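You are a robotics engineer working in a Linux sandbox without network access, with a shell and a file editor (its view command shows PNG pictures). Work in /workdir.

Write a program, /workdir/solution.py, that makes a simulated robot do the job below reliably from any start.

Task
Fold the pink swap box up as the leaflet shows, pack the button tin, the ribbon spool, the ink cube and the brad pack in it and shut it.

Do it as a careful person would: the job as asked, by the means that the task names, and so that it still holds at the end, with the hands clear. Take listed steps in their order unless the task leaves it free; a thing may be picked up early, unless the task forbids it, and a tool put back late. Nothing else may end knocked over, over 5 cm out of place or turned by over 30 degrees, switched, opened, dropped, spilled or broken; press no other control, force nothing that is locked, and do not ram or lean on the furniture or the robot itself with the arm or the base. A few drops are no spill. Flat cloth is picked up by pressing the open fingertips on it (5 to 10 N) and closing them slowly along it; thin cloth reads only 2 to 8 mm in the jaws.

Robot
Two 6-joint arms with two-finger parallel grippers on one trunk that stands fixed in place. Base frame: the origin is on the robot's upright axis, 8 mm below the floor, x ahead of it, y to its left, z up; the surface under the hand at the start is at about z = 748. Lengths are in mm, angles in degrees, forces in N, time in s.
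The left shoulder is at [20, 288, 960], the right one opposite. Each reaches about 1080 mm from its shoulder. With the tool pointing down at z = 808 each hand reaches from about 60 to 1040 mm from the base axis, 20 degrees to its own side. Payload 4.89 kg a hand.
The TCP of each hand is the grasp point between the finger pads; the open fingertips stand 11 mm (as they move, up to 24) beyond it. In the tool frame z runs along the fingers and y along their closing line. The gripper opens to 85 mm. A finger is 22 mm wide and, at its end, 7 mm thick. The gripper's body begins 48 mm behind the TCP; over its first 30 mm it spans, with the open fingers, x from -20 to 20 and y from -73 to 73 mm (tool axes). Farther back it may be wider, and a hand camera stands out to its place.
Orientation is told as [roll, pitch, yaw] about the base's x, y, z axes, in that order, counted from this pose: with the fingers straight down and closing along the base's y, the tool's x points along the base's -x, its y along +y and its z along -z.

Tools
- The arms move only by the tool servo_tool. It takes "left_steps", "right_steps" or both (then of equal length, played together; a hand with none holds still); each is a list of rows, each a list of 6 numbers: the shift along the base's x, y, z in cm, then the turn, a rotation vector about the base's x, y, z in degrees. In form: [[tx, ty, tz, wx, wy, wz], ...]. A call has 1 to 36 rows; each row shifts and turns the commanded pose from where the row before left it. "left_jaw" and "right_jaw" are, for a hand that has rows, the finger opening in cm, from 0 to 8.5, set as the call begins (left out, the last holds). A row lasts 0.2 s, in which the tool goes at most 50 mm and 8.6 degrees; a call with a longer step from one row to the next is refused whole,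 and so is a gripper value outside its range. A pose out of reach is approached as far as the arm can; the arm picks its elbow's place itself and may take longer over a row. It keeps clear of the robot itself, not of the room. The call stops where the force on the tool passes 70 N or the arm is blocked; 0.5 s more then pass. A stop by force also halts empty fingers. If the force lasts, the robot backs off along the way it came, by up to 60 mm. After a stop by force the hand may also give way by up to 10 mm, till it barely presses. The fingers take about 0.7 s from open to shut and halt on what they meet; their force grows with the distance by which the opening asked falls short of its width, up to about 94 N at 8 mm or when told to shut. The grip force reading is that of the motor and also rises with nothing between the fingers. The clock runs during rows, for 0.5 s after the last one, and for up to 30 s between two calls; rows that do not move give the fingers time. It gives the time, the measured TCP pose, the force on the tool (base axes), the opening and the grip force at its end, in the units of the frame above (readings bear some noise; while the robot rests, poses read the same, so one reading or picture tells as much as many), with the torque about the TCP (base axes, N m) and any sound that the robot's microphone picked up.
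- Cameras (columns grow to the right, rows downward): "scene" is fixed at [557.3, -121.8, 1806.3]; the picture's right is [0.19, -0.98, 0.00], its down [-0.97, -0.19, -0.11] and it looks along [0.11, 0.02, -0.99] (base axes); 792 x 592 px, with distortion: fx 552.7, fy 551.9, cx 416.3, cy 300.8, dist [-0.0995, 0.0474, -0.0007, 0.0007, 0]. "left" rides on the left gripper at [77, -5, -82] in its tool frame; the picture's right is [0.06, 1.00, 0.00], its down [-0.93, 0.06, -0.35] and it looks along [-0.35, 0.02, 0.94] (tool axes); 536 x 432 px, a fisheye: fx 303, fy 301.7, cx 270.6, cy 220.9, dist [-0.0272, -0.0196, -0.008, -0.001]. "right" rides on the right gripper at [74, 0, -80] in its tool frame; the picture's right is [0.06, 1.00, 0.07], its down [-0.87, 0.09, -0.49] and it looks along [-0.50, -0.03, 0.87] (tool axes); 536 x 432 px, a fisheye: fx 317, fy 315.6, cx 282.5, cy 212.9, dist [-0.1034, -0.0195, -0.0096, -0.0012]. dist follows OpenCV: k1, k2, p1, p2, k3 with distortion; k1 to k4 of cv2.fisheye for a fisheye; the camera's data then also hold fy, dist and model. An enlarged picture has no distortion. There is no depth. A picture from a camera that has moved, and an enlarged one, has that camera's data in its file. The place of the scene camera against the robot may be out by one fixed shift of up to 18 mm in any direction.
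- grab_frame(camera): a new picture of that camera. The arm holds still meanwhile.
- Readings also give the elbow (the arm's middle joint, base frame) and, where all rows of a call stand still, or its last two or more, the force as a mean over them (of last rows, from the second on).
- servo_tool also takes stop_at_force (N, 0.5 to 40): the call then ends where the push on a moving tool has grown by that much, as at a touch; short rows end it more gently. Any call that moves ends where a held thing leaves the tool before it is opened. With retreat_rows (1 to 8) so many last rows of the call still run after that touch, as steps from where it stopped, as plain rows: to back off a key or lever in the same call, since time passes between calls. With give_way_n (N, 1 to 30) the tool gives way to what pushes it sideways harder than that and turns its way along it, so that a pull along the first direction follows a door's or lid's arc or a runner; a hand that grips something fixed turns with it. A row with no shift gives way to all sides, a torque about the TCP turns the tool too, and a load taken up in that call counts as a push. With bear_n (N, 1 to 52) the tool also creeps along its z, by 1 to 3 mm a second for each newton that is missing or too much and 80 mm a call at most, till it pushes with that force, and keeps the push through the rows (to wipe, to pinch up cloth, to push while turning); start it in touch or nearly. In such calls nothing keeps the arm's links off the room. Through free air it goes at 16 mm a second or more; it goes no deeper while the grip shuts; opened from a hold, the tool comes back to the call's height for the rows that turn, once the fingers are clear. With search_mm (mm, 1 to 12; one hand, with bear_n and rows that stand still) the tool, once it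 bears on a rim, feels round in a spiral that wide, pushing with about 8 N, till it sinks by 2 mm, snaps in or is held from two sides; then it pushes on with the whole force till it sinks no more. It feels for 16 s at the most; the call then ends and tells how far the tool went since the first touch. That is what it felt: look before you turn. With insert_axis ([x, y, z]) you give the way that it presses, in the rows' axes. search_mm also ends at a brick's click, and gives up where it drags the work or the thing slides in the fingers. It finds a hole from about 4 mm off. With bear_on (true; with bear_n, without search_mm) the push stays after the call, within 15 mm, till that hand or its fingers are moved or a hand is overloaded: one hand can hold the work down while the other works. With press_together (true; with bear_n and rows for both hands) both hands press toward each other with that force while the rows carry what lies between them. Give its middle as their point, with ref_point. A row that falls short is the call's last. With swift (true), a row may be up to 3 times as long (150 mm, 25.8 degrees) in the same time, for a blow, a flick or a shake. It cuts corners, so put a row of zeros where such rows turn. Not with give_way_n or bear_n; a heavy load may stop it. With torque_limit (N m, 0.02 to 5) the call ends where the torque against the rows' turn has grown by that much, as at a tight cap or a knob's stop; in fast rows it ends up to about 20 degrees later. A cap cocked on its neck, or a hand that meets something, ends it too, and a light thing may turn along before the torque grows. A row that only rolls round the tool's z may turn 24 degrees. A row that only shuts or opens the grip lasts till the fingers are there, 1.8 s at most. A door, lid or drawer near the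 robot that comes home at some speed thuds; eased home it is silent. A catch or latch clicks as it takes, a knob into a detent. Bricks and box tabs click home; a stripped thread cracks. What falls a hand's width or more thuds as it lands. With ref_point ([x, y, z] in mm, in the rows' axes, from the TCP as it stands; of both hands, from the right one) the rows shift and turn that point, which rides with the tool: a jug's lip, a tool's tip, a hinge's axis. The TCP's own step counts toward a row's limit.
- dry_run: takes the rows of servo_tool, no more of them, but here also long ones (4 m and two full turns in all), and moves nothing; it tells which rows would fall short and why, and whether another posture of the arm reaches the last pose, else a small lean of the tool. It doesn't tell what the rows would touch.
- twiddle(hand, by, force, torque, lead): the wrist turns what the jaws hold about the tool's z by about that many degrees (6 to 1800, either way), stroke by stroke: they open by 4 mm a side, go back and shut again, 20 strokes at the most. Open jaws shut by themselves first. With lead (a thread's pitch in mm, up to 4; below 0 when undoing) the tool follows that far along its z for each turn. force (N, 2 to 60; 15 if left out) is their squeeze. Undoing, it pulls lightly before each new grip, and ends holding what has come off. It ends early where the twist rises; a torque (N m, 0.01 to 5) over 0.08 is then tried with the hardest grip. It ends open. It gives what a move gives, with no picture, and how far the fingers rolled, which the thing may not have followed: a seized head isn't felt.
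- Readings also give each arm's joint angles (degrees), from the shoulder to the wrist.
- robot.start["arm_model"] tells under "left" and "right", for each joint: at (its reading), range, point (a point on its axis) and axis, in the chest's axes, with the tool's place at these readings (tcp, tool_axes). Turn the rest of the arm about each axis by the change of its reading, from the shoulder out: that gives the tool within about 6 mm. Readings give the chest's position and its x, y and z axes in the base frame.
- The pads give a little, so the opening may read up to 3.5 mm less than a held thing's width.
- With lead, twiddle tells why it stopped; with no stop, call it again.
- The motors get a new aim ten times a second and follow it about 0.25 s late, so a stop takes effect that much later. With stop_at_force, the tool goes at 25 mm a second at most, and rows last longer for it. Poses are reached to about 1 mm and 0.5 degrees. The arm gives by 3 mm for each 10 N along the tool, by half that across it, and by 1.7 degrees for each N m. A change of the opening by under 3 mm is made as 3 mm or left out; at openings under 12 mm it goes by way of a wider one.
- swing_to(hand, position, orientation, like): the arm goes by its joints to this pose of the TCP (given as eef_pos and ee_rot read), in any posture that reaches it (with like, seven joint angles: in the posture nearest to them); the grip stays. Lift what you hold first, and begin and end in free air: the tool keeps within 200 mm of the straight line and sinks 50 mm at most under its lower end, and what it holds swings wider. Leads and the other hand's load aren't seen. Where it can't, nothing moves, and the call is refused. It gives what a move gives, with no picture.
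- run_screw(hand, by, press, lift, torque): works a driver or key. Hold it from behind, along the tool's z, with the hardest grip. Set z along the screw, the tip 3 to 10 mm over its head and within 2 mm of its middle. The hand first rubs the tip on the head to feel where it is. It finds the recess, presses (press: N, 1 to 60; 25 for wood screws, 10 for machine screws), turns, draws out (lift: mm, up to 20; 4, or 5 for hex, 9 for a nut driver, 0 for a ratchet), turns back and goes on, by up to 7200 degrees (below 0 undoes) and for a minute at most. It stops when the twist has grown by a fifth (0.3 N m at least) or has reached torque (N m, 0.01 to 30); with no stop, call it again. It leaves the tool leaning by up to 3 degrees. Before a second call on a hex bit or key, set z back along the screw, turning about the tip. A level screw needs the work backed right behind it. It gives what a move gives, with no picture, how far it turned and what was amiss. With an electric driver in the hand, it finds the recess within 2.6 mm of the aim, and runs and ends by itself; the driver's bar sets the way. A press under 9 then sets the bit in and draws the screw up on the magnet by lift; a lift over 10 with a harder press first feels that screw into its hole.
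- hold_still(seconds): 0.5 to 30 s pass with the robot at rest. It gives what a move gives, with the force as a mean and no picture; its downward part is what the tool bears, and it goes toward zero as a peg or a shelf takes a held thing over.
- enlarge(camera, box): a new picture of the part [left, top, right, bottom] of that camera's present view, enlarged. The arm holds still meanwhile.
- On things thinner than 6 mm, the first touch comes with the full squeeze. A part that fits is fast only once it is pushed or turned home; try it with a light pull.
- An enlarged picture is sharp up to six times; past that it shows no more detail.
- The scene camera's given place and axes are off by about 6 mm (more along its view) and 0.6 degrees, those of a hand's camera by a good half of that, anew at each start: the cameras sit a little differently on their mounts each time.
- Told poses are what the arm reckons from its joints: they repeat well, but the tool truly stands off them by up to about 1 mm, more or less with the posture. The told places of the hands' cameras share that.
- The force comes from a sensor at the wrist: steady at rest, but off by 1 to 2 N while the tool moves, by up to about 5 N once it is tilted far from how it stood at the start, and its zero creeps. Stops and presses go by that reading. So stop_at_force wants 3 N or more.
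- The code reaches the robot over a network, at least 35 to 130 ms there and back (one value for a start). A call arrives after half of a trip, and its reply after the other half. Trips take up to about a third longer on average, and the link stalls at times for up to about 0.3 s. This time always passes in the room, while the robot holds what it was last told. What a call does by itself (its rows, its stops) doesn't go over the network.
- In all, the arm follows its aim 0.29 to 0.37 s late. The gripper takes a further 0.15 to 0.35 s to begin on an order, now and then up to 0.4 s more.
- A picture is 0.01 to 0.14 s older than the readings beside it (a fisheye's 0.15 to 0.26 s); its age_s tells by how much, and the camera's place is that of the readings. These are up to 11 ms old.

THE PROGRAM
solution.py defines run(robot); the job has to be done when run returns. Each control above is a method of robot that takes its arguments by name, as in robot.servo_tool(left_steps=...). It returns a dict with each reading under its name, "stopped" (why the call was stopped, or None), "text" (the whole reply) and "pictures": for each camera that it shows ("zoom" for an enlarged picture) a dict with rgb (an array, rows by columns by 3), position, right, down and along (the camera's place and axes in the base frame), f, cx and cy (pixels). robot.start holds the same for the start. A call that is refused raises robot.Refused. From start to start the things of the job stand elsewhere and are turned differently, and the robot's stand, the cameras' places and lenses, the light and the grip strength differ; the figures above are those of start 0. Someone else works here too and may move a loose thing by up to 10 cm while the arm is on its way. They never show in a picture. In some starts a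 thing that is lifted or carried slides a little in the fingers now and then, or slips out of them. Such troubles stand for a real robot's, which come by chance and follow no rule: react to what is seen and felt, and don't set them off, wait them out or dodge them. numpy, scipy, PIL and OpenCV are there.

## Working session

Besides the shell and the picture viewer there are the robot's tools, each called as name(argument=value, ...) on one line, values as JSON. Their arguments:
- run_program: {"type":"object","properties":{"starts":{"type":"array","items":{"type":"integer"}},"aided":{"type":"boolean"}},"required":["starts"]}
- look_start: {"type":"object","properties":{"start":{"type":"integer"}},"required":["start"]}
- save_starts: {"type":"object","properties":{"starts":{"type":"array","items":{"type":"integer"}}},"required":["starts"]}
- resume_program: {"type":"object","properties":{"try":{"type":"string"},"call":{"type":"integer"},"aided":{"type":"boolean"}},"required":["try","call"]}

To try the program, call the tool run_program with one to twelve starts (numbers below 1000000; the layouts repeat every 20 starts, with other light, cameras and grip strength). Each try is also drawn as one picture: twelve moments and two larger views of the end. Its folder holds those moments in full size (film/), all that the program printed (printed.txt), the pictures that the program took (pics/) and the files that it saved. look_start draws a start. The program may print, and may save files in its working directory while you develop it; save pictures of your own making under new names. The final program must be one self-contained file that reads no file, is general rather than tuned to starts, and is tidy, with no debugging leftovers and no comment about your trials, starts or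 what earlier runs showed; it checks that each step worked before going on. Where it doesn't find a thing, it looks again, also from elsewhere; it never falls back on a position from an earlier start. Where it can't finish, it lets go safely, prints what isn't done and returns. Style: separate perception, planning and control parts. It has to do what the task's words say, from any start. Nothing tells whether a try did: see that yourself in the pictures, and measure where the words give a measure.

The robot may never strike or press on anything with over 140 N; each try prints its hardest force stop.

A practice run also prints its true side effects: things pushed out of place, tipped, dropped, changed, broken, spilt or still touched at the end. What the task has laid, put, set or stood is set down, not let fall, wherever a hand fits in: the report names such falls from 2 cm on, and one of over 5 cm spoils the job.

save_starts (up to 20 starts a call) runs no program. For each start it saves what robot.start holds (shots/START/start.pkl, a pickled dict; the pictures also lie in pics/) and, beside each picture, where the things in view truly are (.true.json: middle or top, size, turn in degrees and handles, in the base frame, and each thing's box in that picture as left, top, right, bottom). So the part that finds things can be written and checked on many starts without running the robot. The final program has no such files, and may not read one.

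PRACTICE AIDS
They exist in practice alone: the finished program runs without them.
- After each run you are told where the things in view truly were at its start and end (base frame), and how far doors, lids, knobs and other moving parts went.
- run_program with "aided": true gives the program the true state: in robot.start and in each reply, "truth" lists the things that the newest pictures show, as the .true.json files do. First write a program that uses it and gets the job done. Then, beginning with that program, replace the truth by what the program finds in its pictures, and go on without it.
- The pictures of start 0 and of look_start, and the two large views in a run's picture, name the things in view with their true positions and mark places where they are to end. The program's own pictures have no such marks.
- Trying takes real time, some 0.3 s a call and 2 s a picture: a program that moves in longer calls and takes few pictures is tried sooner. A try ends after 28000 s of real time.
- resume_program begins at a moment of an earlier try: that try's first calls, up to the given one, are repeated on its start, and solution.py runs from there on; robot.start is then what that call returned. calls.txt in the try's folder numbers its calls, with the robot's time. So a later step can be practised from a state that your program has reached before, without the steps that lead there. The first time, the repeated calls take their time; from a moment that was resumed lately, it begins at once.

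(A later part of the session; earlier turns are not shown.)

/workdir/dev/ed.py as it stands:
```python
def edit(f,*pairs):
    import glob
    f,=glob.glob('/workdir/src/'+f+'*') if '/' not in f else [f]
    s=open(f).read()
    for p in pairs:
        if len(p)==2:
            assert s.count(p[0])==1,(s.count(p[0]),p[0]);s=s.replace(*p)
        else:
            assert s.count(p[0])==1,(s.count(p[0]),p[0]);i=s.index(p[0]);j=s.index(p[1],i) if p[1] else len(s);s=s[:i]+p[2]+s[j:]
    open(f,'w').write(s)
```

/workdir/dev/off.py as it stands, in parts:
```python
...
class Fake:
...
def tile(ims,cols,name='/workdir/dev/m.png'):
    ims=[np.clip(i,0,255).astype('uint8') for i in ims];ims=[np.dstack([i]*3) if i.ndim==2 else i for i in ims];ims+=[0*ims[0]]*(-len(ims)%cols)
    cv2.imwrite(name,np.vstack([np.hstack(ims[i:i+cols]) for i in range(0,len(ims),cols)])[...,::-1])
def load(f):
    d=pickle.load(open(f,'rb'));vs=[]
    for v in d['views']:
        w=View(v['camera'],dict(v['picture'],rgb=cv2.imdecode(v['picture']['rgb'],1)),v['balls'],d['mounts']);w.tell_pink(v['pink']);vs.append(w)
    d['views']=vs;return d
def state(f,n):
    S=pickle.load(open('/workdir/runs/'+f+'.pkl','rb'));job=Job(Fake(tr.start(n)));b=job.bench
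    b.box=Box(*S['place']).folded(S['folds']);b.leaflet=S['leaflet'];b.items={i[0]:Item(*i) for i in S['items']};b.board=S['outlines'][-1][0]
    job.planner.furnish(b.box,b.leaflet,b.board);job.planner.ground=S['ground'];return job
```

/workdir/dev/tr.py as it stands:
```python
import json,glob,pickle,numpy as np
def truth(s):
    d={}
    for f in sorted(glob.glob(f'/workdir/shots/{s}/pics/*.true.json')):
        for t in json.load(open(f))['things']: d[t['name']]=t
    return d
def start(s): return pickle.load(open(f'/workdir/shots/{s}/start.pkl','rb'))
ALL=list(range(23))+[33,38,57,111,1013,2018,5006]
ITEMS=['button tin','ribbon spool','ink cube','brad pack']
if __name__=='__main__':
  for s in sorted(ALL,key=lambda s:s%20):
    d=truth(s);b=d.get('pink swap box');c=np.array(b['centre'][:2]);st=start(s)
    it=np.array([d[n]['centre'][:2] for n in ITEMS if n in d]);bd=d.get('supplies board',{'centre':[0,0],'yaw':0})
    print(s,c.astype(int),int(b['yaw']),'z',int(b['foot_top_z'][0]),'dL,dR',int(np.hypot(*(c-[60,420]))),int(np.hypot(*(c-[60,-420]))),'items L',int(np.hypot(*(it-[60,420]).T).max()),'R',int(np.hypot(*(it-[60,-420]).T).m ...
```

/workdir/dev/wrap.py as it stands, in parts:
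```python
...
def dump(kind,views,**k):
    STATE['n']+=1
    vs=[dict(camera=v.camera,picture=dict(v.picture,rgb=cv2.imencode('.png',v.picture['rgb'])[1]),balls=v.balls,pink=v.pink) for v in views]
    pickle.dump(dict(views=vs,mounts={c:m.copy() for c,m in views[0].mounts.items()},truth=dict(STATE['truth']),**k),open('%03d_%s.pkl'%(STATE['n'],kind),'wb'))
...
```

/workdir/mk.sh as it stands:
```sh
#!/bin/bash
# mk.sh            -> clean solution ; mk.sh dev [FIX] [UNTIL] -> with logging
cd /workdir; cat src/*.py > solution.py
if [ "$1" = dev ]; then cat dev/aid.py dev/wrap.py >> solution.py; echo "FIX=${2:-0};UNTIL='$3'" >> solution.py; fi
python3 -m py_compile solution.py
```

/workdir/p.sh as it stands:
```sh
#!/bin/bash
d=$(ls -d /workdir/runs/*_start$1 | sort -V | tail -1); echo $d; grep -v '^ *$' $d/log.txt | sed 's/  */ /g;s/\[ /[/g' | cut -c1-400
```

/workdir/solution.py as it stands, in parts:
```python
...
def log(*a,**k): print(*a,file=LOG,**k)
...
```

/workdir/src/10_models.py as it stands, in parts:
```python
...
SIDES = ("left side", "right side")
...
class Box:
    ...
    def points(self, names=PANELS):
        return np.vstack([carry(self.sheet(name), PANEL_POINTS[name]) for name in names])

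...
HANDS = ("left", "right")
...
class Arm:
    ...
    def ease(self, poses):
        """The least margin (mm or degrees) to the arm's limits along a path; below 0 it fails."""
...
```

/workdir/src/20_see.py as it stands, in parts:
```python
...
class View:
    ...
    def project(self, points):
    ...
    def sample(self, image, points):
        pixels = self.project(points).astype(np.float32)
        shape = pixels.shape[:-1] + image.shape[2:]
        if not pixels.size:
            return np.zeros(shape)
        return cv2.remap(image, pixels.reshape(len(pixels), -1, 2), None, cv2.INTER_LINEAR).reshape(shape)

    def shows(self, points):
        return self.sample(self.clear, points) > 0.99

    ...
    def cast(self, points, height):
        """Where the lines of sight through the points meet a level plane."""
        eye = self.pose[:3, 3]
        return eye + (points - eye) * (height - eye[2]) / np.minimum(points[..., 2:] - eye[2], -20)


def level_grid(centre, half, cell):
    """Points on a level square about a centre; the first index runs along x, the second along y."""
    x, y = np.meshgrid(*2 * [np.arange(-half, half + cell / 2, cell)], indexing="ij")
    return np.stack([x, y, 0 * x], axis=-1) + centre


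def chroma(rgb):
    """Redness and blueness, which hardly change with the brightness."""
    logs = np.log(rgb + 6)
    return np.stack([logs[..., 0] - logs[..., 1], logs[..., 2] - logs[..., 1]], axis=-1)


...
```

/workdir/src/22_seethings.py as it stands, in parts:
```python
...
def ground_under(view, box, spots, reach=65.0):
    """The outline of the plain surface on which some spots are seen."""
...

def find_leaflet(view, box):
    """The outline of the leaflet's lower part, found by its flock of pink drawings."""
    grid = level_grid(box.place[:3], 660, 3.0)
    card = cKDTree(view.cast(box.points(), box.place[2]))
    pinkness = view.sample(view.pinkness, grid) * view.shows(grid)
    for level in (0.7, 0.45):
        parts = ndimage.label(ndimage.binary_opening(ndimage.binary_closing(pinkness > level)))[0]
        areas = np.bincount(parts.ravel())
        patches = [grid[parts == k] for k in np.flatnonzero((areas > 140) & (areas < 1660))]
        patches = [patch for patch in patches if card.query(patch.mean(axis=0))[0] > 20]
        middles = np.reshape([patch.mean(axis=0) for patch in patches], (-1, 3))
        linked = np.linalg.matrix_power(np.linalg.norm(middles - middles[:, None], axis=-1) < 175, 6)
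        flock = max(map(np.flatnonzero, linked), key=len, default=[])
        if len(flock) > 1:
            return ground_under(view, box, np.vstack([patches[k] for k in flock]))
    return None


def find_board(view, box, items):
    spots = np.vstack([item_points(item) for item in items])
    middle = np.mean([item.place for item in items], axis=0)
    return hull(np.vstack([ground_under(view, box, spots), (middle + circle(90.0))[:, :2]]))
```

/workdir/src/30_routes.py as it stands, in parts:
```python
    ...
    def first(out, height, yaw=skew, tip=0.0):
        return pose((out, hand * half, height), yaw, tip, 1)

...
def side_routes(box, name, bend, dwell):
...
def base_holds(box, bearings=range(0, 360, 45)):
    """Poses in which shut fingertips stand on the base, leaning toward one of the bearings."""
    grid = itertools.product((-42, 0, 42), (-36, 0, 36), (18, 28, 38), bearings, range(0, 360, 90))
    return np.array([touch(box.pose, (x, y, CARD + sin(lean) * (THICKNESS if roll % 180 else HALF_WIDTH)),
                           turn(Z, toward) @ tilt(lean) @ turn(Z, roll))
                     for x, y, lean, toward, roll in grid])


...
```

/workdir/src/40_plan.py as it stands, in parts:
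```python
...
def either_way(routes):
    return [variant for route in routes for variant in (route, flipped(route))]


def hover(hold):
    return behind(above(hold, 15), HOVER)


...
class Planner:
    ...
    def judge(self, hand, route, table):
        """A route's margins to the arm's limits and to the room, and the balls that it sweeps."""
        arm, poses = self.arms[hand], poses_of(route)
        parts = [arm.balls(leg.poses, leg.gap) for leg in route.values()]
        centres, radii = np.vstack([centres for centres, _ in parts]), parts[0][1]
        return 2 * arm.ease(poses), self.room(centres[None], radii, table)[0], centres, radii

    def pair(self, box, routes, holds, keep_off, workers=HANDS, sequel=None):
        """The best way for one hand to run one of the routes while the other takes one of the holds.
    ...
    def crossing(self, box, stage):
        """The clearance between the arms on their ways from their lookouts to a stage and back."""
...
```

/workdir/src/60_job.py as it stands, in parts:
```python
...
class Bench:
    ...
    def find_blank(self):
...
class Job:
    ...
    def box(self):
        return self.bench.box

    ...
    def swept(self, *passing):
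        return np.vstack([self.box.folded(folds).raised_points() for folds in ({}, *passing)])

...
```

View /workdir/runs/051_start34/film.png

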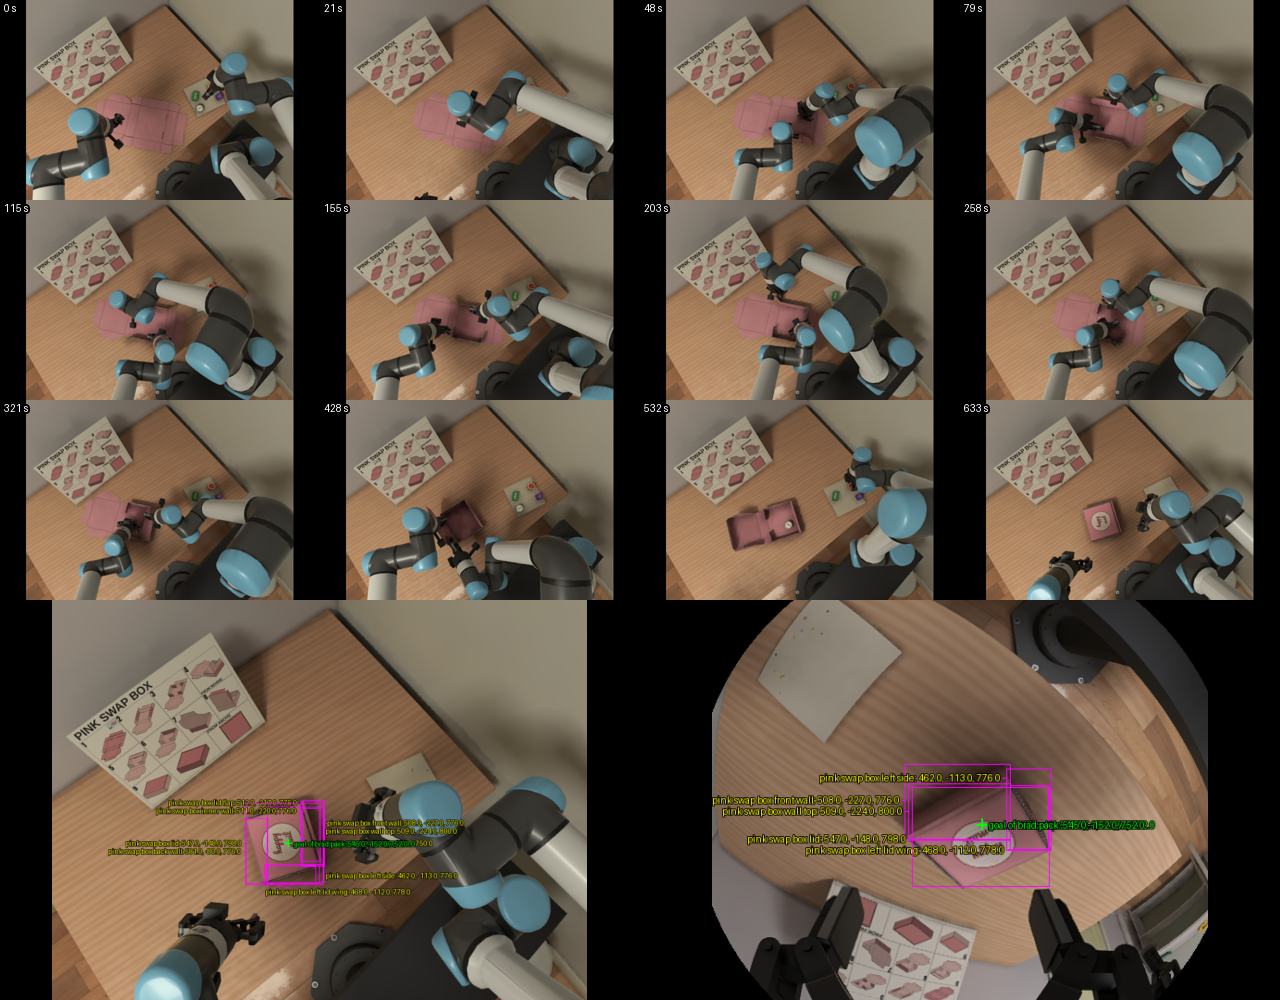

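```bash
cd /workdir && ls runs/051_start38 runs/051_start38/pics | head -50 && cat > dev/t2.py <<'E'
exec(open('/workdir/dev/off.py').read())
job=state('051_start38/state_17',38);P=job.planner;box=job.box
d=load('runs/051_start38/001_item.pkl');v=d['views'][0];im=v.picture['rgb'].copy()
for o,c in ((job.bench.leaflet,(0,255,0)),(job.bench.board,(255,255,0)),(P.ground,(0,255,255))):
    cv2.polylines(im,[v.project(np.pad(o,((0,0),(0,1)),constant_values=box.place[2])).astype(np.int32)],True,c,1)
tile([im],1)
for side in SIDES:
    for i,r in enumerate(either_way(side_routes(box,side,167,0))):
        print(side,i,[(h,np.round(P.judge(h,r,box.place[2])[:2])) for h in HANDS])
    s=P.pair(box,either_way(side_routes(box,side,167,0)),base_holds(box),job.swept({side:90},{side:160}));print(s.score,s.worker,P.crossing(box,s))
H=base_holds(box)
for h in HANDS:
    e=P.arms[h].ease(np.stack([hover(H),H],1));print(h,(e>0).sum(),e.max())
E
python3 dev/t2.py
```

```text
runs/051_start38:
001_item.pkl
002_item.pkl
003_item.pkl
004_item.pkl
005_look.pkl
006_look.pkl
007_look.pkl
008_look.pkl
009_look.pkl
010_look.pkl
011_look.pkl
calls.txt
film
film.png
log.txt
pics
printed.txt
solution.py
state_0.pkl
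state_17.pkl

runs/051_start38/pics:
000_left.json
000_left.png
000_right.json
000_right.png
000_scene.json
000_scene.png
002_scene.json
002_scene.png
004_zoom.json
004_zoom.png
005_zoom.json
005_zoom.png
006_zoom.json
006_zoom.png
013_zoom.json
013_zoom.png
014_zoom.json
014_zoom.png
015_zoom.json
015_zoom.png
017_left.json
017_left.png
020_left.json
020_left.png
023_zoom.json
023_zoom.png
024_zoom.json
left side 0 [('left', array([ 24., 211.])), ('right', array([-274.,  -85.]))]
left side 1 [('left', array([ 13., 211.])), ('right', array([-274.,  -85.]))]
left side 2 [('left', array([ 25., 211.])), ('right', array([-285.,  -93.]))]
left side 3 [('left', array([ 18., 211.])), ('right', array([-285.,  -93.]))]
-55.29363581082667 left -13.956086315313726
right side 0 [('left', array([ 36., 211.])), ('right', array([-114., -105.]))]
right side 1 [('left', array([101., 211.])), ('right', array([-114., -105.]))]
right side 2 [('left', array([ 31., 211.])), ('right', array([ -96., -105.]))]
right side 3 [('left', array([101., 211.])), ('right', array([ -96., -105.]))]
-55.79633668348294 left -5.075559394337764
left 709 62.780507865408865
right 224 43.71557725077862
```

View /workdir/dev/m.png

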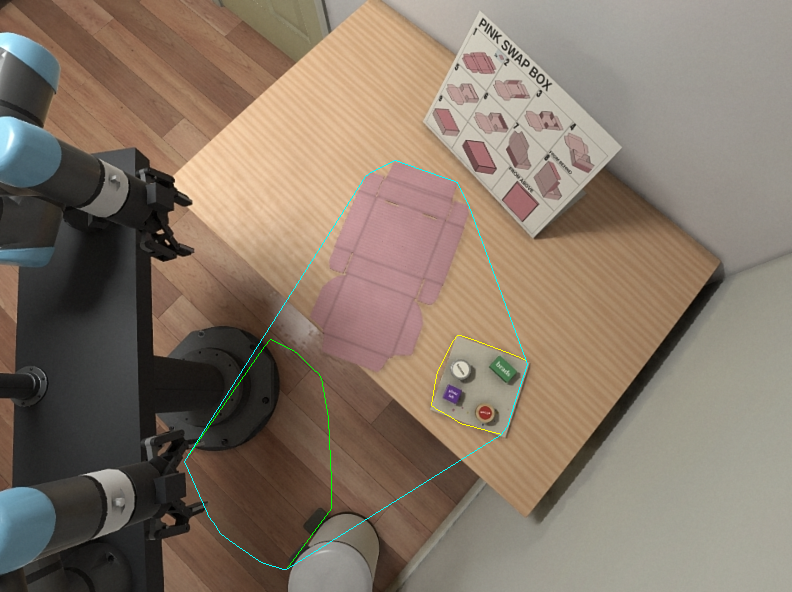

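```bash
cd /workdir && cat > dev/t3.py <<'E'
exec(open('/workdir/dev/off.py').read())
import pickle
S=[]
for n in list(range(40))+[54,57,58,77,78,97,111,1013,2018,5006]:
    job=Job(Fake(tr.start(n)));b=job.bench;b.find_blank();S.append((str(n),b.eyes.first['scene'],b.box))
for f in sorted(glob.glob('runs/0[45]*/001_item.pkl')):
    try:
        d=load(f);n=int(f.split('start')[1].split('/')[0])
        if d['views'][0].camera!='scene': continue
        job=Job(Fake(tr.start(n)));job.bench.find_blank();S.append((f[5:8]+'_%d'%n,d['views'][0],job.box))
    except Exception as e: print(f,e)
pickle.dump(S,open('dev/scenes.pkl','wb'))
rows=[]
for n,view,box in S:
    grid=level_grid(box.place[:3],660,3.0);card=cKDTree(view.cast(box.points(),box.place[2]))
    pk=view.sample(view.pinkness,grid)*view.shows(grid);rgb=view.sample(view.rgb,grid);tint=chroma(rgb)-view.pink
    P=box.points();own=np.median(view.sample(view.rgb,P)[view.shows(P)],axis=0)
    for level in (0.7,):
        parts=ndimage.label(ndimage.binary_opening(ndimage.binary_closing(pk>level)))[0];areas=np.bincount(parts.ravel())
        for k in np.flatnonzero((areas>140)&(areas<1660)):
            m=parts==k;c=grid[m].mean(0)
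            if card.query(c)[0]<20: continue
            ring=ndimage.binary_dilation(m,iterations=5)&~ndimage.binary_dilation(m,iterations=2)&view.shows(grid)
            rows.append((n,*c[:2].round(),areas[k],*np.median(tint[ring],axis=0).round(2),round(np.median(rgb[ring][:,1])/own[1],2),round(np.median(pk[ring]),2),round(np.median(rgb[ring][:,1])/np.median(rgb[m][:,1]),2)))
A=np.array([r[1:] for r in rows],float)
good=(A[:,6]<0.2)&(A[:,7]>1.3)
print(len(A),good.sum(),'\n',np.percentile(A[good],[0,5,50,95,100],axis=0).round(2).tolist())
for r,g in zip(rows,good):
    if not g: print(*r)
E
python3 dev/t3.py | cut -c1-400 | head -90
```

```text
277 254 
 [[342.0, -573.0, 141.0, -0.34, -0.25, 0.57, 0.0, 1.37], [541.9, -334.75, 147.65, -0.31, -0.18, 0.8, 0.0, 1.56], [969.5, 84.0, 467.5, -0.26, -0.1, 1.43, 0.05, 1.71], [1208.35, 716.35, 637.4, -0.22, -0.06, 1.72, 0.17, 2.25], [1290.0, 998.0, 760.0, -0.17, -0.04, 1.95, 0.19, 2.97]]
1 922.0 152.0 262 -0.22 -0.07 1.48 0.23 1.7
1 943.0 21.0 536 -0.22 -0.08 1.41 0.21 1.81
1 969.0 -134.0 528 -0.22 -0.08 1.28 0.21 1.67
1 1089.0 207.0 460 -0.22 -0.07 1.49 0.21 1.64
4 184.0 -328.0 388 -0.07 -0.21 0.32 0.45 1.19
8 575.0 -332.0 175 -0.19 -0.15 0.73 0.2 2.06
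8 1031.0 218.0 267 -0.22 -0.08 1.6 0.21 1.66
8 1048.0 -78.0 568 -0.22 -0.08 1.45 0.2 1.68
16 1009.0 0.0 269 -0.23 -0.06 1.4 0.22 1.57
36 331.0 -163.0 635 0.02 -0.33 0.47 0.5 1.6
38 414.0 -373.0 256 0.04 -0.26 0.49 0.66 1.05
1013 1089.0 53.0 163 -0.16 -0.06 1.04 0.41 1.24
045_38 347.0 -275.0 1195 0.03 -0.25 0.43 0.65 1.06
045_38 354.0 720.0 489 0.0 -0.21 0.71 0.65 1.03
045_38 425.0 -227.0 945 0.02 -0.25 0.43 0.63 1.18
045_38 432.0 -388.0 174 0.04 -0.26 0.42 0.66 1.04
045_38 473.0 -63.0 167 -0.01 -0.22 0.44 0.61 1.15
045_9 926.0 241.0 261 -0.22 -0.09 1.32 0.2 1.6
051_38 347.0 -275.0 1197 0.03 -0.25 0.43 0.65 1.06
051_38 354.0 720.0 491 0.0 -0.21 0.71 0.65 1.03
051_38 426.0 -227.0 951 0.02 -0.25 0.43 0.63 1.19
051_38 433.0 -388.0 178 0.04 -0.26 0.42 0.66 1.03
051_38 473.0 -63.0 162 -0.01 -0.22 0.44 0.61 1.16
```

```bash
cd /workdir && python3 - <<'E'
exec(open('dev/ed.py').read())
edit('22',('def find_leaflet(view, box):','def find_board','''def drawings(view, box, level):
    """The pink patches that have pale paper all round them, each as points on the table's plane."""
    grid = level_grid(box.place[:3], 660, 3.0)
    card = cKDTree(view.cast(box.points(), box.place[2]))
    pinkness = view.sample(view.pinkness, grid) * view.shows(grid)
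    light = view.sample(view.rgb, grid)[..., 1]
    parts = ndimage.label(ndimage.binary_opening(ndimage.binary_closing(pinkness > level)))[0]
    areas = np.bincount(parts.ravel())
    for label in np.flatnonzero((areas > 140) & (areas < 1660)):
        patch = parts == label
        ring = ndimage.binary_dilation(patch, iterations=5) & ~ndimage.binary_dilation(patch, iterations=2)
        on_paper = np.median(pinkness[ring]) < 0.38 and np.median(light[ring]) > 1.25 * np.median(light[patch])
        if on_paper and card.query(grid[patch].mean(axis=0))[0] > 20:
            yield grid[patch]


def find_leaflet(view, box):
    """The outline of the leaflet's lower part, found by its flock of drawings; None if it isn't seen."""
    for level in (0.7, 0.45):
        patches = list(drawings(view, box, level))
        middles = np.reshape([patch.mean(axis=0) for patch in patches], (-1, 3))
        linked = np.linalg.matrix_power(np.linalg.norm(middles - middles[:, None], axis=-1) < 175, 6)
        flock = max((np.vstack(list(itertools.compress(patches, row))) for row in linked), key=len, default=[])
        if len(flock) > 850:
            return ground_under(view, box, flock)
    return None


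'''))
E
cat > dev/t1.py <<'E'
exec(open('/workdir/dev/off.py').read())
ims=[]
for n,v,box in pickle.load(open('dev/scenes.pkl','rb')):
    l=find_leaflet(v,box)
    if l is None: print(n,'no leaflet');continue
    r=cv2.minAreaRect(l.astype(np.float32));print(n,np.round(r[0]).astype(int),np.round(sorted(r[1])).astype(int),sum(map(len,drawings(v,box,.7))),end=' | ')
E
python3 dev/t1.py
```

```text
0 [1057   42] [143 464] 1558 | 1 [973   1] [142 461] 1945 | 2 [1053   69] [165 461] 1958 | 3 [983  67] [143 464] 1838 | 4 [968 133] [148 467] 1777 | 5 [978  -7] [150 369] 1134 | 6 [1062  -11] [144 473] 1774 | 7 [1060  -28] [146 462] 1907 | 8 [1065   68] [147 481] 2066 | 9 [958  93] [147 464] 2028 | 10 [1043   -9] [148 464] 1835 | 11 [968 -41] [156 303] 1639 | 12 [1118  -72] [153 472] 1624 | 13 [983 140] [141 366] 1337 | 14 [ 957 -134] [157 469] 1864 | 15 [1050  166] [145 466] 1879 | 16 [ 980 -154] [159 450] 1881 | 17 [945 716] [149 466] 1780 | 18 [1045  429] [149 462] 2013 | 19 [1012 -114] [203 453] 2188 | 20 [1079  -23] [172 546] 2149 | 21 [980  -9] [141 458] 1881 | 22 [1049   70] [141 458] 1633 | 23 [982  51] [144 459] 2056 | 24 [991 173] [276 551] 1598 | 25 [1059 -133] [201 372] 748 | 26 [1066  -14] [146 475] 1998 | 27 [1059  -36] [141 462] 1926 | 28 [1070   56] [144 466] 1820 | 29 [953  81] [141 452] 1590 | 30 [1041  -14] [150 460] 2016 | 31 [963  46] [145 474] 1902 | 32 [1120  -61] [152 481] 1580 | 33 [990 201] [150 475] 1510 | 34 [ 945 -155] [147 460] 1764 | 35 [1052  165] [149 467] 2044 | 36 [1010 -102] [178 442] 2602 | 37 [950 719] [164 459] 1979 | 38 [1041  433] [145 466] 1975 | 39 [1036 -122] [160 460] 2250 | 54 [ 952 -149] [146 461] 1854 | 57 [945 719] [164 468] 1801 | 58 [1054  429] [149 463] 1751 | 77 [947 713] [158 459] 1578 | 78 [1057  415] [150 462] 2054 | 97 [948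 717] [155 460] 1973 | 111 no leaflet
1013 [992 202] [154 469] 1718 | 2018 [1046  430] [151 460] 2006 | 5006 [1071  -25] [154 463] 2132 | 040_13 [1055  227] [297 540] 1714 | 040_9 [958  93] [147 464] 2023 | 045_34 [ 946 -155] [147 460] 1939 | 045_37 [950 719] [164 459] 1986 | 045_38 [1041  433] [145 466] 1987 | 045_9 [958  92] [147 464] 2022 | 051_34 [ 946 -155] [147 461] 1943 | 051_38 [1041  433] [145 466] 1985 | 
```

```bash
cd /workdir && cat > q.sh <<'E'
#!/bin/bash
# condensed logs: only steps with retries / stops, plus key numbers
for s in "$@"; do d=$(ls -d /workdir/runs/*_start$s | sort -V | tail -1); python3 - $d <<'P'
import sys,re
d=sys.argv[1];t=re.sub(r' +',' ',open(d+'/log.txt').read()).replace('[ ','[');S=t.split('\n#')[1:]
print('==',d.split('/')[-1],open(d+'/printed.txt').read().strip()[:90])
head=lambda s:s.split(' t=')[0].strip()
for i,s in enumerate(S):
    nxt=head(S[i+1]) if i+1<len(S) else ''
    retry=re.fullmatch(r'(raise_side \d|(?!raise_side)[a-z_ ]+) \d',nxt)
    odd=retry or 'BLOCKED' in s or 'None' in s or re.search(r'STOP@\d+ (?!.*left the tool)',s) or re.search(r'moved \[[^\]]*\d\d\.',s)
    if odd: print('#'+re.sub(r'\s*\n\s*',' ¶ ',s)[:900])
A=[float(x) for x in re.findall(r'\n L\d+[^\n]*? (0\.\d\d|1\.00) ',t)];G=[float(x) for x in re.findall(r' gl \S+ (\d\.\d\d)',t)]
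print('  looks min',min(A,default=0),'glance min',min(G,default=0),'| squeezes',t.count(':squeeze'),'rocks',t.count('clasp+rock'),'| wings',re.findall(r'dwell \S+ \S+[^\n]*?([lr]w=1\d\d)',t),'| end',re.findall(r'\n L\d+([^\n]*)',t)[-1])
P
done
E
chmod +x q.sh; ./q.sh 34; ./mk.sh dev && tail -1 solution.py
```

```text
== 051_start34 The box is folded, packed and shut.
  looks min 0.78 glance min 0.73 | squeezes 1 rocks 1 | wings ['lw=160', 'rw=154'] | end  0.85 bw=89 l=91 f=67(-21) lbe=86(-4)
FIX=0;UNTIL=''
```

run_program(starts=[38,37,9,25], aided=true)

```text
start 38: the program ran to its end; ended at 204 s after 115 calls; force stops 0; side effects: none; picture: runs/052_start38/film.png
truly, at the start (base frame, mm): pink swap box middle [780.0, 248.0, 733.0], turned 151.0 degrees; button tin middle [872.0, -94.0, 748.0], turned -65.0 degrees; pink swap box inside top [779.0, 246.0, 735.0], turned 151.0 degrees; ribbon spool middle [911.0, -198.0, 748.0], turned 164.0 degrees; ink cube middle [844.0, -146.0, 748.0], turned -33.0 degrees; brad pack middle [969.0, -108.0, 747.0], turned -52.0 degrees; pink swap box right side middle [677.0, 304.0, 733.0], turned to 0.0 degrees (shut 90.0, open 0.0); pink swap box right back ear middle [626.0, 210.0, 733.0], turned to 0.0 degrees (shut 90.0, open 0.0); pink swap box back wall middle [728.0, 154.0, 733.0], turned to -0.0 degrees (shut 90.0, open 0.0); pink swap box right front ear middle [729.0, 398.0, 733.0], turned to -0.0 degrees (shut 90.0, open 0.0); pink swap box right lid wing middle [585.0, 113.0, 733.0], turned to 0.0 degrees (shut 90.0, open 0.0); pink swap box front wall middle [831.0, 341.0, 733.0], turned to -0.0 degrees (shut 90.0, open 0.0); pink swap box lid middle [679.0, 65.0, 733.0],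 turned to 0.0 degrees (shut 90.0, open 0.0); pink swap box wall top middle [845.0, 366.0, 733.0], turned to -0.0 degrees (shut 90.0, open 0.0); pink swap box lid flap middle [633.0, -20.0, 733.0], turned to 0.0 degrees (shut 90.0, open 0.0); pink swap box inner wall middle [858.0, 391.0, 733.0], turned to -0.0 degrees (shut 90.0, open 0.0)
truly, at the end (base frame, mm): pink swap box middle [790.0, 247.0, 734.0], turned 148.0 degrees; button tin middle [872.0, -94.0, 748.0], turned -65.0 degrees; pink swap box inside top [789.0, 246.0, 735.0], turned 148.0 degrees; ribbon spool middle [911.0, -198.0, 748.0], turned 164.0 degrees; ink cube middle [844.0, -146.0, 748.0], turned -33.0 degrees; brad pack middle [969.0, -108.0, 747.0], turned -52.0 degrees; pink swap box lid middle [679.0, 71.0, 734.0], turned to -0.0 degrees (shut 90.0, open 0.0); pink swap box right side middle [692.0, 310.0, 734.0], turned to 0.0 degrees (shut 90.0, open 0.0); pink swap box lid flap middle [627.0, -11.0, 733.0], turned to 0.0 degrees (shut 90.0, open 0.0); pink swap box right lid wing middle [587.0, 126.0, 734.0], turned to 0.0 degrees (shut 90.0, open 0.0); pink swap box back wall middle [733.0, 157.0, 734.0], turned to 0.0 degrees (shut 90.0, open 0.0); pink swap box left lid wing middle [767.0, 12.0, 734.0], turned to 0.0 degrees (shut 90.0, open 0.0); pink swap box right back ear middle [635.0, 220.0, 734.0], turned to 0.0 degrees (shut 90.0, open 0.0); pink swap box right front ear middle [749.0, 400.0, 734.0], turned to 0.0 degrees (shut 90.0, open 0.0); pink swap box left back ear middle [832.0, 95.0, 734.0], turned to 0.0 degrees (shut 90.0, open 0.0); pink swap box front wall middle [847.0, 337.0, 734.0], turned to 0.0 degrees (shut 90.0, open 0.0)
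truly, parts that move: pink swap box right side turns from 90 (shut) to 0 (open) degrees: 0 at the start, 0 to 5.1 on the way, 0 at the end; pink swap box right back ear turns from 90 (shut) to 0 (open) degrees: 0 at the start, 0 to 0 on the way, 0 at the end; pink swap box back wall turns from 90 (shut) to 0 (open) degrees: -0 at the start, -0 to -0 on the way, 0 at the end; pink swap box right front ear turns from 90 (shut) to 0 (open) degrees: -0 at the start, -0 to -0 on the way, 0 at the end; pink swap box right lid wing turns from 90 (shut) to 0 (open) degrees: 0 at the start, 0 to 0 on the way, 0 at the end; pink swap box front wall turns from 90 (shut) to 0 (open) degrees: -0 at the start, -0 to -0 on the way, 0 at the end; pink swap box lid turns from 90 (shut) to 0 (open) degrees: 0 at the start, 0 to 0 on the way, -0 at the end; pink swap box wall top turns from 90 (shut) to 0 (open) degrees: -0 at the start, -0 to -0 on the way, -0 at the end
Stopped: it did not come out right. Not done: raise one side; raise the other side; fold in the left front ear; fold in the left back ear; fold in the right front ear; fold in the right back ear; square the left side; square the right side; raise the front wall; lock the front wall over the ears; raise the back wall; fold the lid's wings and flap; pack the button tin; pack the ribbon spool; pack the ink cube; pack the brad pack; shut the box.

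start 37: the program ran to its end; ended at 514 s after 279 calls; force stops 0; side effects: none; picture: runs/052_start37/film.png
truly, at the start (base frame, mm): pink swap box middle [692.0, 353.0, 732.0], turned -30.0 degrees; button tin middle [935.0, 162.0, 746.0], turned 81.0 degrees; pink swap box inside top [693.0, 354.0, 733.0], turned -30.0 degrees; ribbon spool middle [813.0, 159.0, 746.0], turned -156.0 degrees; ink cube middle [865.0, 202.0, 745.0], turned -155.0 degrees; brad pack middle [885.0, 105.0, 745.0], turned 69.0 degrees; pink swap box left front ear middle [537.0, 318.0, 732.0], turned to -0.0 degrees (shut 90.0, open 0.0); pink swap box left side middle [591.0, 411.0, 732.0], turned to 0.0 degrees (shut 90.0, open 0.0); pink swap box left back ear middle [644.0, 503.0, 732.0], turned to 0.0 degrees (shut 90.0, open 0.0); pink swap box front wall middle [639.0, 260.0, 732.0], turned to -0.0 degrees (shut 90.0, open 0.0); pink swap box wall top middle [625.0, 236.0, 732.0], turned to -0.0 degrees (shut 90.0, open 0.0); pink swap box inner wall middle [611.0, 211.0, 732.0], turned to -0.0 degrees (shut 90.0, open 0.0); pink swap box back wall middle [745.0, 445.0, 732.0], turned to -0.0 degrees (shut 90.0, open 0.0); pink swap box left lid wing middle [706.0, 589.0, 732.0], turned to 0.0 degrees (shut 90.0, open 0.0); pink swap box right front ear middle [739.0, 201.0, 732.0], turned to -0.0 degrees (shut 90.0, open 0.0); pink swap box right side middle [793.0, 294.0, 732.0], turned to 0.0 degrees (shut 90.0, open 0.0)
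truly, at the end (base frame, mm): pink swap box middle [557.0, 476.0, 732.0], turned 143.0 degrees; button tin middle [935.0, 162.0, 746.0], turned 81.0 degrees; pink swap box inside top [556.0, 474.0, 733.0], turned 143.0 degrees; ribbon spool middle [813.0, 159.0, 746.0], turned -156.0 degrees; ink cube middle [865.0, 202.0, 745.0], turned -155.0 degrees; brad pack middle [885.0, 105.0, 745.0], turned 69.0 degrees; pink swap box lid flap middle [400.0, 268.0, 864.0], turned to 0.2 degrees (shut 90.0, open 0.0); pink swap box left lid wing middle [520.0, 283.0, 820.0], turned to 91.3 degrees (shut 90.0, open 0.0); pink swap box lid middle [445.0, 328.0, 803.0], turned to 12.1 degrees (shut 90.0, open 0.0); pink swap box right lid wing middle [385.0, 385.0, 819.0], turned to 101.4 degrees (shut 90.0, open 0.0); pink swap box right side middle [484.0, 531.0, 757.0], turned to 89.5 degrees (shut 90.0, open 0.0); pink swap box right back ear middle [458.0, 450.0, 757.0], turned to 84.6 degrees (shut 90.0, open 0.0); pink swap box left back ear middle [560.0, 373.0, 757.0], turned to 85.2 degrees (shut 90.0, open 0.0); pink swap box back wall middle [495.0, 393.0, 743.0], turned to 27.1 degrees (shut 90.0, open 0.0); pink swap box right front ear middle [555.0, 576.0, 757.0], turned to 89.6 degrees (shut 90.0, open 0.0); pink swap box wall top middle [605.0, 538.0, 782.0], turned to 86.8 degrees (shut 90.0, open 0.0)
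truly, parts that move: pink swap box left front ear turns from 90 (shut) to 0 (open) degrees: -0 at the start, -73.5 to 143.5 on the way, 89.6 at the end; pink swap box left side turns from 90 (shut) to 0 (open) degrees: 0 at the start, 0 to 159.3 on the way, 89.8 at the end; pink swap box left back ear turns from 90 (shut) to 0 (open) degrees: 0 at the start, -73.5 to 145.8 on the way, 85.2 at the end; pink swap box front wall turns from 90 (shut) to 0 (open) degrees: -0 at the start, -0 to 90.5 on the way, 89.4 at the end; pink swap box wall top turns from 90 (shut) to 0 (open) degrees: -0 at the start, -0.2 to 98.1 on the way, 86.8 at the end; pink swap box inner wall turns from 90 (shut) to 0 (open) degrees: -0 at the start, -0.7 to 117 on the way, 92.4 at the end; pink swap box back wall turns from 90 (shut) to 0 (open) degrees: -0 at the start, -0.3 to 79.2 on the way, 27.1 at the end; pink swap box left lid wing turns from 90 (shut) to 0 (open) degrees: 0 at the start, 0 to 156.2 on the way, 91.3 at the end
Stopped: the arms have no room for it. Not done: fold the lid's wings and flap; pack the button tin; pack the ribbon spool; pack the ink cube; pack the brad pack; shut the box.

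start 9: the program ran to its end; ended at 473 s after 261 calls; force stops 0; side effects: swap flap is still touched; picture: runs/052_start9/film.png
truly, at the start (base frame, mm): pink swap box middle [544.0, 93.0, 747.0], turned -70.0 degrees; button tin middle [441.0, -205.0, 761.0], turned 14.0 degrees; pink swap box inside top [545.0, 94.0, 748.0], turned -70.0 degrees; ribbon spool middle [474.0, -332.0, 761.0], turned 78.0 degrees; ink cube middle [434.0, -261.0, 761.0], turned -11.0 degrees; brad pack middle [524.0, -224.0, 760.0], turned -120.0 degrees; supplies board middle [471.0, -258.0, 748.0], turned -120.0 degrees; pink swap box back wall middle [644.0, 129.0, 747.0], turned to -0.0 degrees (shut 90.0, open 0.0); pink swap box left side middle [505.0, 203.0, 747.0], turned to 0.0 degrees (shut 90.0, open 0.0); pink swap box front wall middle [443.0, 57.0, 747.0], turned to -0.0 degrees (shut 90.0, open 0.0); pink swap box right side middle [583.0, -17.0, 747.0], turned to 0.0 degrees (shut 90.0, open 0.0); pink swap box left back ear middle [605.0, 238.0, 747.0], turned to 0.0 degrees (shut 90.0, open 0.0); pink swap box wall top middle [417.0, 47.0, 747.0], turned to -0.0 degrees (shut 90.0, open 0.0); pink swap box left front ear middle [403.0, 166.0, 747.0], turned to -0.0 degrees (shut 90.0, open 0.0); pink swap box right back ear middle [683.0, 19.0, 747.0], turned to 0.0 degrees (shut 90.0, open 0.0); pink swap box inner wall middle [390.0, 38.0, 747.0], turned to -0.0 degrees (shut 90.0, open 0.0)
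truly, at the end (base frame, mm): pink swap box middle [425.0, 207.0, 753.0], turned 49.0 degrees; button tin middle [441.0, -205.0, 761.0], turned 14.0 degrees; pink swap box inside top [424.0, 208.0, 755.0], turned 49.0 degrees; ribbon spool middle [474.0, -332.0, 761.0], turned 78.0 degrees; ink cube middle [434.0, -261.0, 761.0], turned -11.0 degrees; brad pack middle [524.0, -224.0, 760.0], turned -120.0 degrees; pink swap box lid flap middle [225.0, 384.0, 860.0], turned to 14.0 degrees (shut 90.0, open 0.0); pink swap box right lid wing middle [349.0, 416.0, 801.0], turned to 0.1 degrees (shut 90.0, open 0.0); pink swap box lid middle [281.0, 335.0, 799.0], turned to 28.0 degrees (shut 90.0, open 0.0); pink swap box right back ear middle [406.0, 310.0, 772.0], turned to 83.8 degrees (shut 90.0, open 0.0); supplies board middle [471.0, -258.0, 748.0], turned -120.0 degrees; pink swap box right side middle [485.0, 277.0, 778.0], turned to 89.1 degrees (shut 90.0, open 0.0); pink swap box left lid wing middle [223.0, 257.0, 814.0], turned to 59.9 degrees (shut 90.0, open 0.0); pink swap box back wall middle [346.0, 277.0, 750.0], turned to 12.9 degrees (shut 90.0, open 0.0); pink swap box left back ear middle [321.0, 214.0, 772.0], turned to 84.0 degrees (shut 90.0, open 0.0); pink swap box right front ear middle [524.0, 204.0, 785.0], turned to 89.6 degrees (shut 90.0, open 0.0)
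truly, parts that move: pink swap box back wall turns from 90 (shut) to 0 (open) degrees: -0 at the start, -0.1 to 46.3 on the way, 12.9 at the end; pink swap box left side turns from 90 (shut) to 0 (open) degrees: 0 at the start, 0 to 158.9 on the way, 89.2 at the end; pink swap box front wall turns from 90 (shut) to 0 (open) degrees: -0 at the start, -0 to 90.5 on the way, 89.4 at the end; pink swap box right side turns from 90 (shut) to 0 (open) degrees: 0 at the start, 0 to 159.4 on the way, 89.1 at the end; pink swap box left back ear turns from 90 (shut) to 0 (open) degrees: 0 at the start, -72.1 to 145.7 on the way, 84 at the end; pink swap box wall top turns from 90 (shut) to 0 (open) degrees: -0 at the start, -0 to 96.6 on the way, 87.6 at the end; pink swap box left front ear turns from 90 (shut) to 0 (open) degrees: -0 at the start, -72.1 to 142.2 on the way, 89.6 at the end; pink swap box right back ear turns from 90 (shut) to 0 (open) degrees: 0 at the start, -73.6 to 144.9 on the way, 83.8 at the end
Stopped: the box is not to be seen. Not done: fold the lid's wings and flap; pack the button tin; pack the ribbon spool; pack the ink cube; pack the brad pack; shut the box.

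start 25: the program ran to its end; ended at 778 s after 395 calls; force stops 0; side effects: none; picture: runs/052_start25/film.png
truly, at the start (base frame, mm): pink swap box middle [506.0, -50.0, 750.0], turned -35.0 degrees; button tin middle [501.0, -291.0, 765.0], turned -13.0 degrees; pink swap box inside top [507.0, -49.0, 752.0], turned -35.0 degrees; ribbon spool middle [617.0, -351.0, 764.0], turned 139.0 degrees; ink cube middle [584.0, -260.0, 764.0], turned -81.0 degrees; brad pack middle [546.0, -365.0, 763.0], turned 142.0 degrees; pink swap box right lid wing middle [713.0, 63.0, 750.0], turned to 0.0 degrees (shut 90.0, open 0.0); pink swap box lid middle [624.0, 121.0, 750.0], turned to 0.0 degrees (shut 90.0, open 0.0); pink swap box back wall middle [566.0, 38.0, 750.0], turned to -0.0 degrees (shut 90.0, open 0.0); pink swap box right back ear middle [662.0, -29.0, 750.0], turned to 0.0 degrees (shut 90.0, open 0.0); pink swap box lid flap middle [679.0, 201.0, 750.0], turned to 0.0 degrees (shut 90.0, open 0.0); pink swap box right side middle [602.0, -117.0, 750.0], turned to 0.0 degrees (shut 90.0, open 0.0); pink swap box left lid wing middle [539.0, 184.0, 750.0], turned to 0.0 degrees (shut 90.0, open 0.0); pink swap box left back ear middle [470.0, 104.0, 750.0], turned to 0.0 degrees (shut 90.0, open 0.0); supplies board middle [570.0, -330.0, 752.0], turned 109.0 degrees; pink swap box left side middle [410.0, 16.0, 750.0], turned to 0.0 degrees (shut 90.0, open 0.0)
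truly, at the end (base frame, mm): pink swap box middle [513.0, -28.0, 750.0], turned 92.0 degrees; button tin middle [539.0, -57.0, 762.0], turned -12.0 degrees; pink swap box inside top [512.0, -29.0, 752.0], turned 92.0 degrees; ribbon spool middle [478.0, -59.0, 761.0], turned 141.0 degrees; ink cube middle [536.0, 8.0, 761.0], turned -88.0 degrees; brad pack middle [473.0, 7.0, 760.0], turned -178.0 degrees; pink swap box left back ear middle [437.0, -94.0, 775.0], turned to 89.4 degrees (shut 90.0, open 0.0); pink swap box right back ear middle [433.0, 33.0, 775.0], turned to 89.5 degrees (shut 90.0, open 0.0); pink swap box right lid wing middle [506.0, 58.0, 778.0], turned to 91.8 degrees (shut 90.0, open 0.0); pink swap box right side middle [511.0, 63.0, 775.0], turned to 89.9 degrees (shut 90.0, open 0.0); pink swap box left lid wing middle [511.0, -116.0, 778.0], turned to 90.0 degrees (shut 90.0, open 0.0); pink swap box left side middle [516.0, -120.0, 775.0], turned to 89.7 degrees (shut 90.0, open 0.0); pink swap box lid middle [506.0, -29.0, 797.0], turned to 94.6 degrees (shut 90.0, open 0.0); pink swap box back wall middle [431.0, -31.0, 775.0], turned to 87.6 degrees (shut 90.0, open 0.0); pink swap box right front ear middle [590.0, 36.0, 775.0], turned to 89.6 degrees (shut 90.0, open 0.0); pink swap box wall top middle [592.0, -26.0, 800.0], turned to 90.5 degrees (shut 90.0, open 0.0)
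truly, parts that move: pink swap box right lid wing turns from 90 (shut) to 0 (open) degrees: 0 at the start, 0 to 158.8 on the way, 91.8 at the end; pink swap box lid turns from 90 (shut) to 0 (open) degrees: 0 at the start, 0 to 94.6 on the way, 94.6 at the end; pink swap box back wall turns from 90 (shut) to 0 (open) degrees: -0 at the start, -0.3 to 90.5 on the way, 87.6 at the end; pink swap box right back ear turns from 90 (shut) to 0 (open) degrees: 0 at the start, -73.2 to 146.7 on the way, 89.5 at the end; pink swap box lid flap turns from 90 (shut) to 0 (open) degrees: 0 at the start, -9.5 to 114.8 on the way, 85.1 at the end; pink swap box right side turns from 90 (shut) to 0 (open) degrees: 0 at the start, 0 to 159.2 on the way, 89.9 at the end; pink swap box left lid wing turns from 90 (shut) to 0 (open) degrees: 0 at the start, 0 to 156.3 on the way, 90 at the end; pink swap box left back ear turns from 90 (shut) to 0 (open) degrees: 0 at the start, -69.9 to 145.2 on the way, 89.4 at the end
The box is folded, packed and shut.
```

```bash
cd /workdir && ./q.sh 38 25 | cut -c1-700; ./p.sh 37 | sed -n '/raise_back/,$p' | head -24; ./p.sh 9 | sed -n '/raise_back/,$p'
```

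```text
== 052_start38 Stopped: it did not come out right. Not done: raise one side; raise the other side; fold i
# raise_side 0 t=21 c17 room [-105. -180.] gl 0.6 0.94 press r 14N feel 0.0mm 4.7N feel -0.6mm 5.1N dwell 1N 15N l: [-1 0 0] ¶ L7 0.96 ¶ 
# raise_side 0 1 t=60 c37 room [-105. -180.] gl 1.1 0.94 press r 14N feel 0.0mm 4.8N feel -0.1mm 8.6N dwell 0N 14N l: [0 0 -1] ¶ L8 0.96 ¶ 
# raise_side 0 2 t=97 c57 room [-105. -180.] gl 0.8 0.92 press r 14N feel 0.0mm 3.7N feel -2.0mm 7.6N dwell 1N 14N l: [0 0 0] ¶ L9 0.95 ¶ 
# raise_side 0 3 t=132 c76 room [-105. -180.] gl 0.6 0.92 press r 14N feel -1.0mm 2.1N feel -2.0mm 7.8N dwell 1N 14N l: [0 0 0] ¶ L10 0.96 ¶ 
  looks min 0.92 glance min 0.92 | squeezes 0 rocks 0 | wings [] | end  0.96 
== 052_start25 The box is folded, packed and shut.
# get_ready t=0 c0 I1 bra [4. -1.7 -0.2] I2 ink [4.9 -1.7 0.5] I3 rib [3.4 -0.2] I4 but None I5 but None I6 but [3.4 -2.5] ¶ L7 err [2.1 -3.1 -0.7 -0. ] 0.83 ¶ press r 21N ¶ L8 err [1.7 -2.9 -0.3 0.1] 0.85 ¶ 
# fold_ear left front ear t=100 c55 gl 0.5 0.95 press r 31N dwell 1N 31N lfe=142 ls=84 l: [0 -1 0] ¶ L11 0.93 ls=84 lfe=3(-80) ¶ 
# shape_lid t=406 c203 gl 0.9 0.87 press r 27N l: [2 2 4] ¶ L21 moved [-8. -11. 0.] 0.86 bw=53 l=36 f=0 lw=-3 ¶ room [0. 30.] spin 45 [0. 30.] l: [0 0 0] dwell 8N 8N f=8 lw=5 l=33 r: [1 0 -3] ¶ L22 moved [6. -6. 0.] 0.80 bw=50 f=-9(-11) lw=-1 rw=-8(-8) ¶ room [0. 15.] spin 0 [0. 15.] l: [0 -1 0] dwell 29N 30N f=11 lw=113 l=36 rw=0 bw=42 r: [1 0 -3] ¶ L23 None None None ¶ L24 None None None ¶ STOP@238 stopped in row 3 (right hand): the arm was blocked (forearm on something outside); the commanded pose is now the measured one [] ¶ BLOCKED stopped in row 3 (right hand): the arm was blocked (forearm on something outside); the commanded pose is now the measured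 one ¶ L25 moved [5. -59. 9.] 0.91 b
# shape_lid 1 t=483 c242 gl 1.1 0.82 press r 37N l: [-1 2 2] ¶ L26 moved [8. -17. -0.] 0.89 bw=50 l=38 ¶ room [0. 90.] spin -15 [0. 90.] l: [0 0 0] dwell 3N 4N lw=156 l=39 bw=50 r: [1 0 -3] ¶ L27 0.90 lw=92 ¶ spin 285 [0. 0.] l: [0 0 0] dwell 8N 6N f=8 rw=9 l=35 r: [-2 -2 0] ¶ L28 moved [-6. 4. -1.] 0.85 f=-1 rw=4 ¶ spin 0 [0. 0.] l: [0 0 0] dwell 3N 5N rw=159 r: [-1 -1 0] ¶ L29 0.76 bw=52(+7) l=33(-12) f=10(+8) rw=89(-4) ¶ spin -195 [0. 0.] l: [1 -1 2] ¶ L30 moved [2. 5. 1.] err [3.4 3.7 -0.2 0.1] 0.67 bw=41 l=50(+5) f=0 rw=89(-4) ¶ press r 29N dwell 1N 26N f=115 l=18 rw=93 l: [0 0 -1] ¶ L31 0.93 bw=17 l=24 f=61 lw=94 rw=92 ¶ 
  looks min 0.67 glance min 0.74 | squeezes 1 rocks 1 | wings ['lw=113', 'lw=156', 'rw=159'] | end  0.79 bw=98(+11) l=81(-14) lbe=85(-5) rbe=85(-4) lw=94(+4)
# raise_back t=350 c189 gl 0.7 0.96 press r 24N feel 0.0mm 2.5N feel -1.1mm 6.9N dwell 1N 24N wt=87 bw=67 l: [-1 0 0] 
 L18 0.89 wt=90 iw=90 bw=29 l=11 lfe=90 rfe=90 rw=-3
# shape_lid t=384 c206 gl 0.7 0.86 press r 24N l: [0 4 8] 
 L19 0.90 bw=65 l=25 f=-1
 spin -255 [0. 0.] l: [-1 -1 2] dwell 4N 7N lw=156 l=27 rw=0 bw=63 rbe=88 wt=87 r: [-1 -3 2] 
 L20 moved [5. -1. -0.] 0.94 bw=61 l=28 f=1 lw=96(+4)
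 spin 120 [0. 0.] l: [0 1 0] dwell 3N 2N rw=154 rbe=88 lw=91 wt=87 r: [-2 1 4] 
 L21 0.92 l=31(+5) f=-0 lw=96(+4) rw=85(-6)
 spin 0 [0. 0.] l: [0 0 1] dwell 3N 3N rw=166 rbe=88 lw=91 wt=87 r: [-3 1 2] 
 L22 0.88 l=31(+5) lw=96(+4) rw=79(-19)
 spin 0 [0. 0.] l: [0 0 0] dwell 3N 2N rw=169 rbe=88 lw=91 wt=87 r: [-4 1 3] 
 L23 0.89 l=30(+5) lw=96(+4) rw=80(-21)
 BLOCKED the right wing does not stay folded
 L24 None None None
 L25 moved [-79. 181. -53.] 0.87 bw=25 l=14 lw=94 rw=101
# shape_lid 1 t=501 c263 BLOCKED the arms have no room for it
 L26 0.87 bw=27 f=-1
# shape_lid 2 t=505 c267 BLOCKED the arms have no room for it
 L27 0.86 
# shape_lid 3 t=508 c271 BLOCKED the arms have no room for it
 L28 0.88 
# shape_lid 4 t=511 c275 BLOCKED the arms have no room for it
 L29 0.90 
real 1060.1706001758575
# raise_back t=332 c175 room [-75. -15.] gl 1.0 0.80 l: [1 -1 2] 
 L19 0.93 wt=90 iw=90 lfe=90 rfe=90
 gl 1.5 0.95 press r 28N feel 1.2mm 3.4N feel -0.1mm 5.8N dwell 1N 30N bw=46 l: [-1 -1 0] 
 L20 0.91 bw=16 l=26
# shape_lid t=380 c206 gl 0.9 0.85 press r 30N l: [-3 1 0] 
 L21 moved [10. 3. 0.] 0.91 bw=38 l=64 f=-7(+5)
 room [30. -15.] spin -135 [30. -15.] l: [-1 0 0] dwell 41N 43N f=30 lw=106 l=33 bw=21 r: [-2 -2 -1] 
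 L22 None None None
 L23 moved [42. 88. -0.] err [2.1 4.6 0.1 0.6] 0.71 bw=40(+15) l=29(-10) f=17(-5) lw=60 rw=-2
 room [30. -30.] spin -15 [30. -30.] l: [0 0 0] dwell 0N 3N f=21 l=40 bw=26 r: [-1 -1 -1] 
 L24 moved [-6. -4. 1.] err [2.3 4.4 0.1 0.9] 0.63 bw=36(+10) l=35(-6) f=24(+4) lw=57 rw=-0
 spin 0 [0. 0.] l: [0 0 0] dwell 1N 2N f=19 l=41 bw=26 r: [-1 -2 -1] 
 L25 err [1.7 4.4 0.1 1. ] 0.66 bw=35(+8) l=37(-5) f=23(+5) lw=56(-4) rw=2
 BLOCKED the left wing does not stay folded
 L26 None None None
 L27 None None None
 L28 None None None
real 955.1296195983887
```

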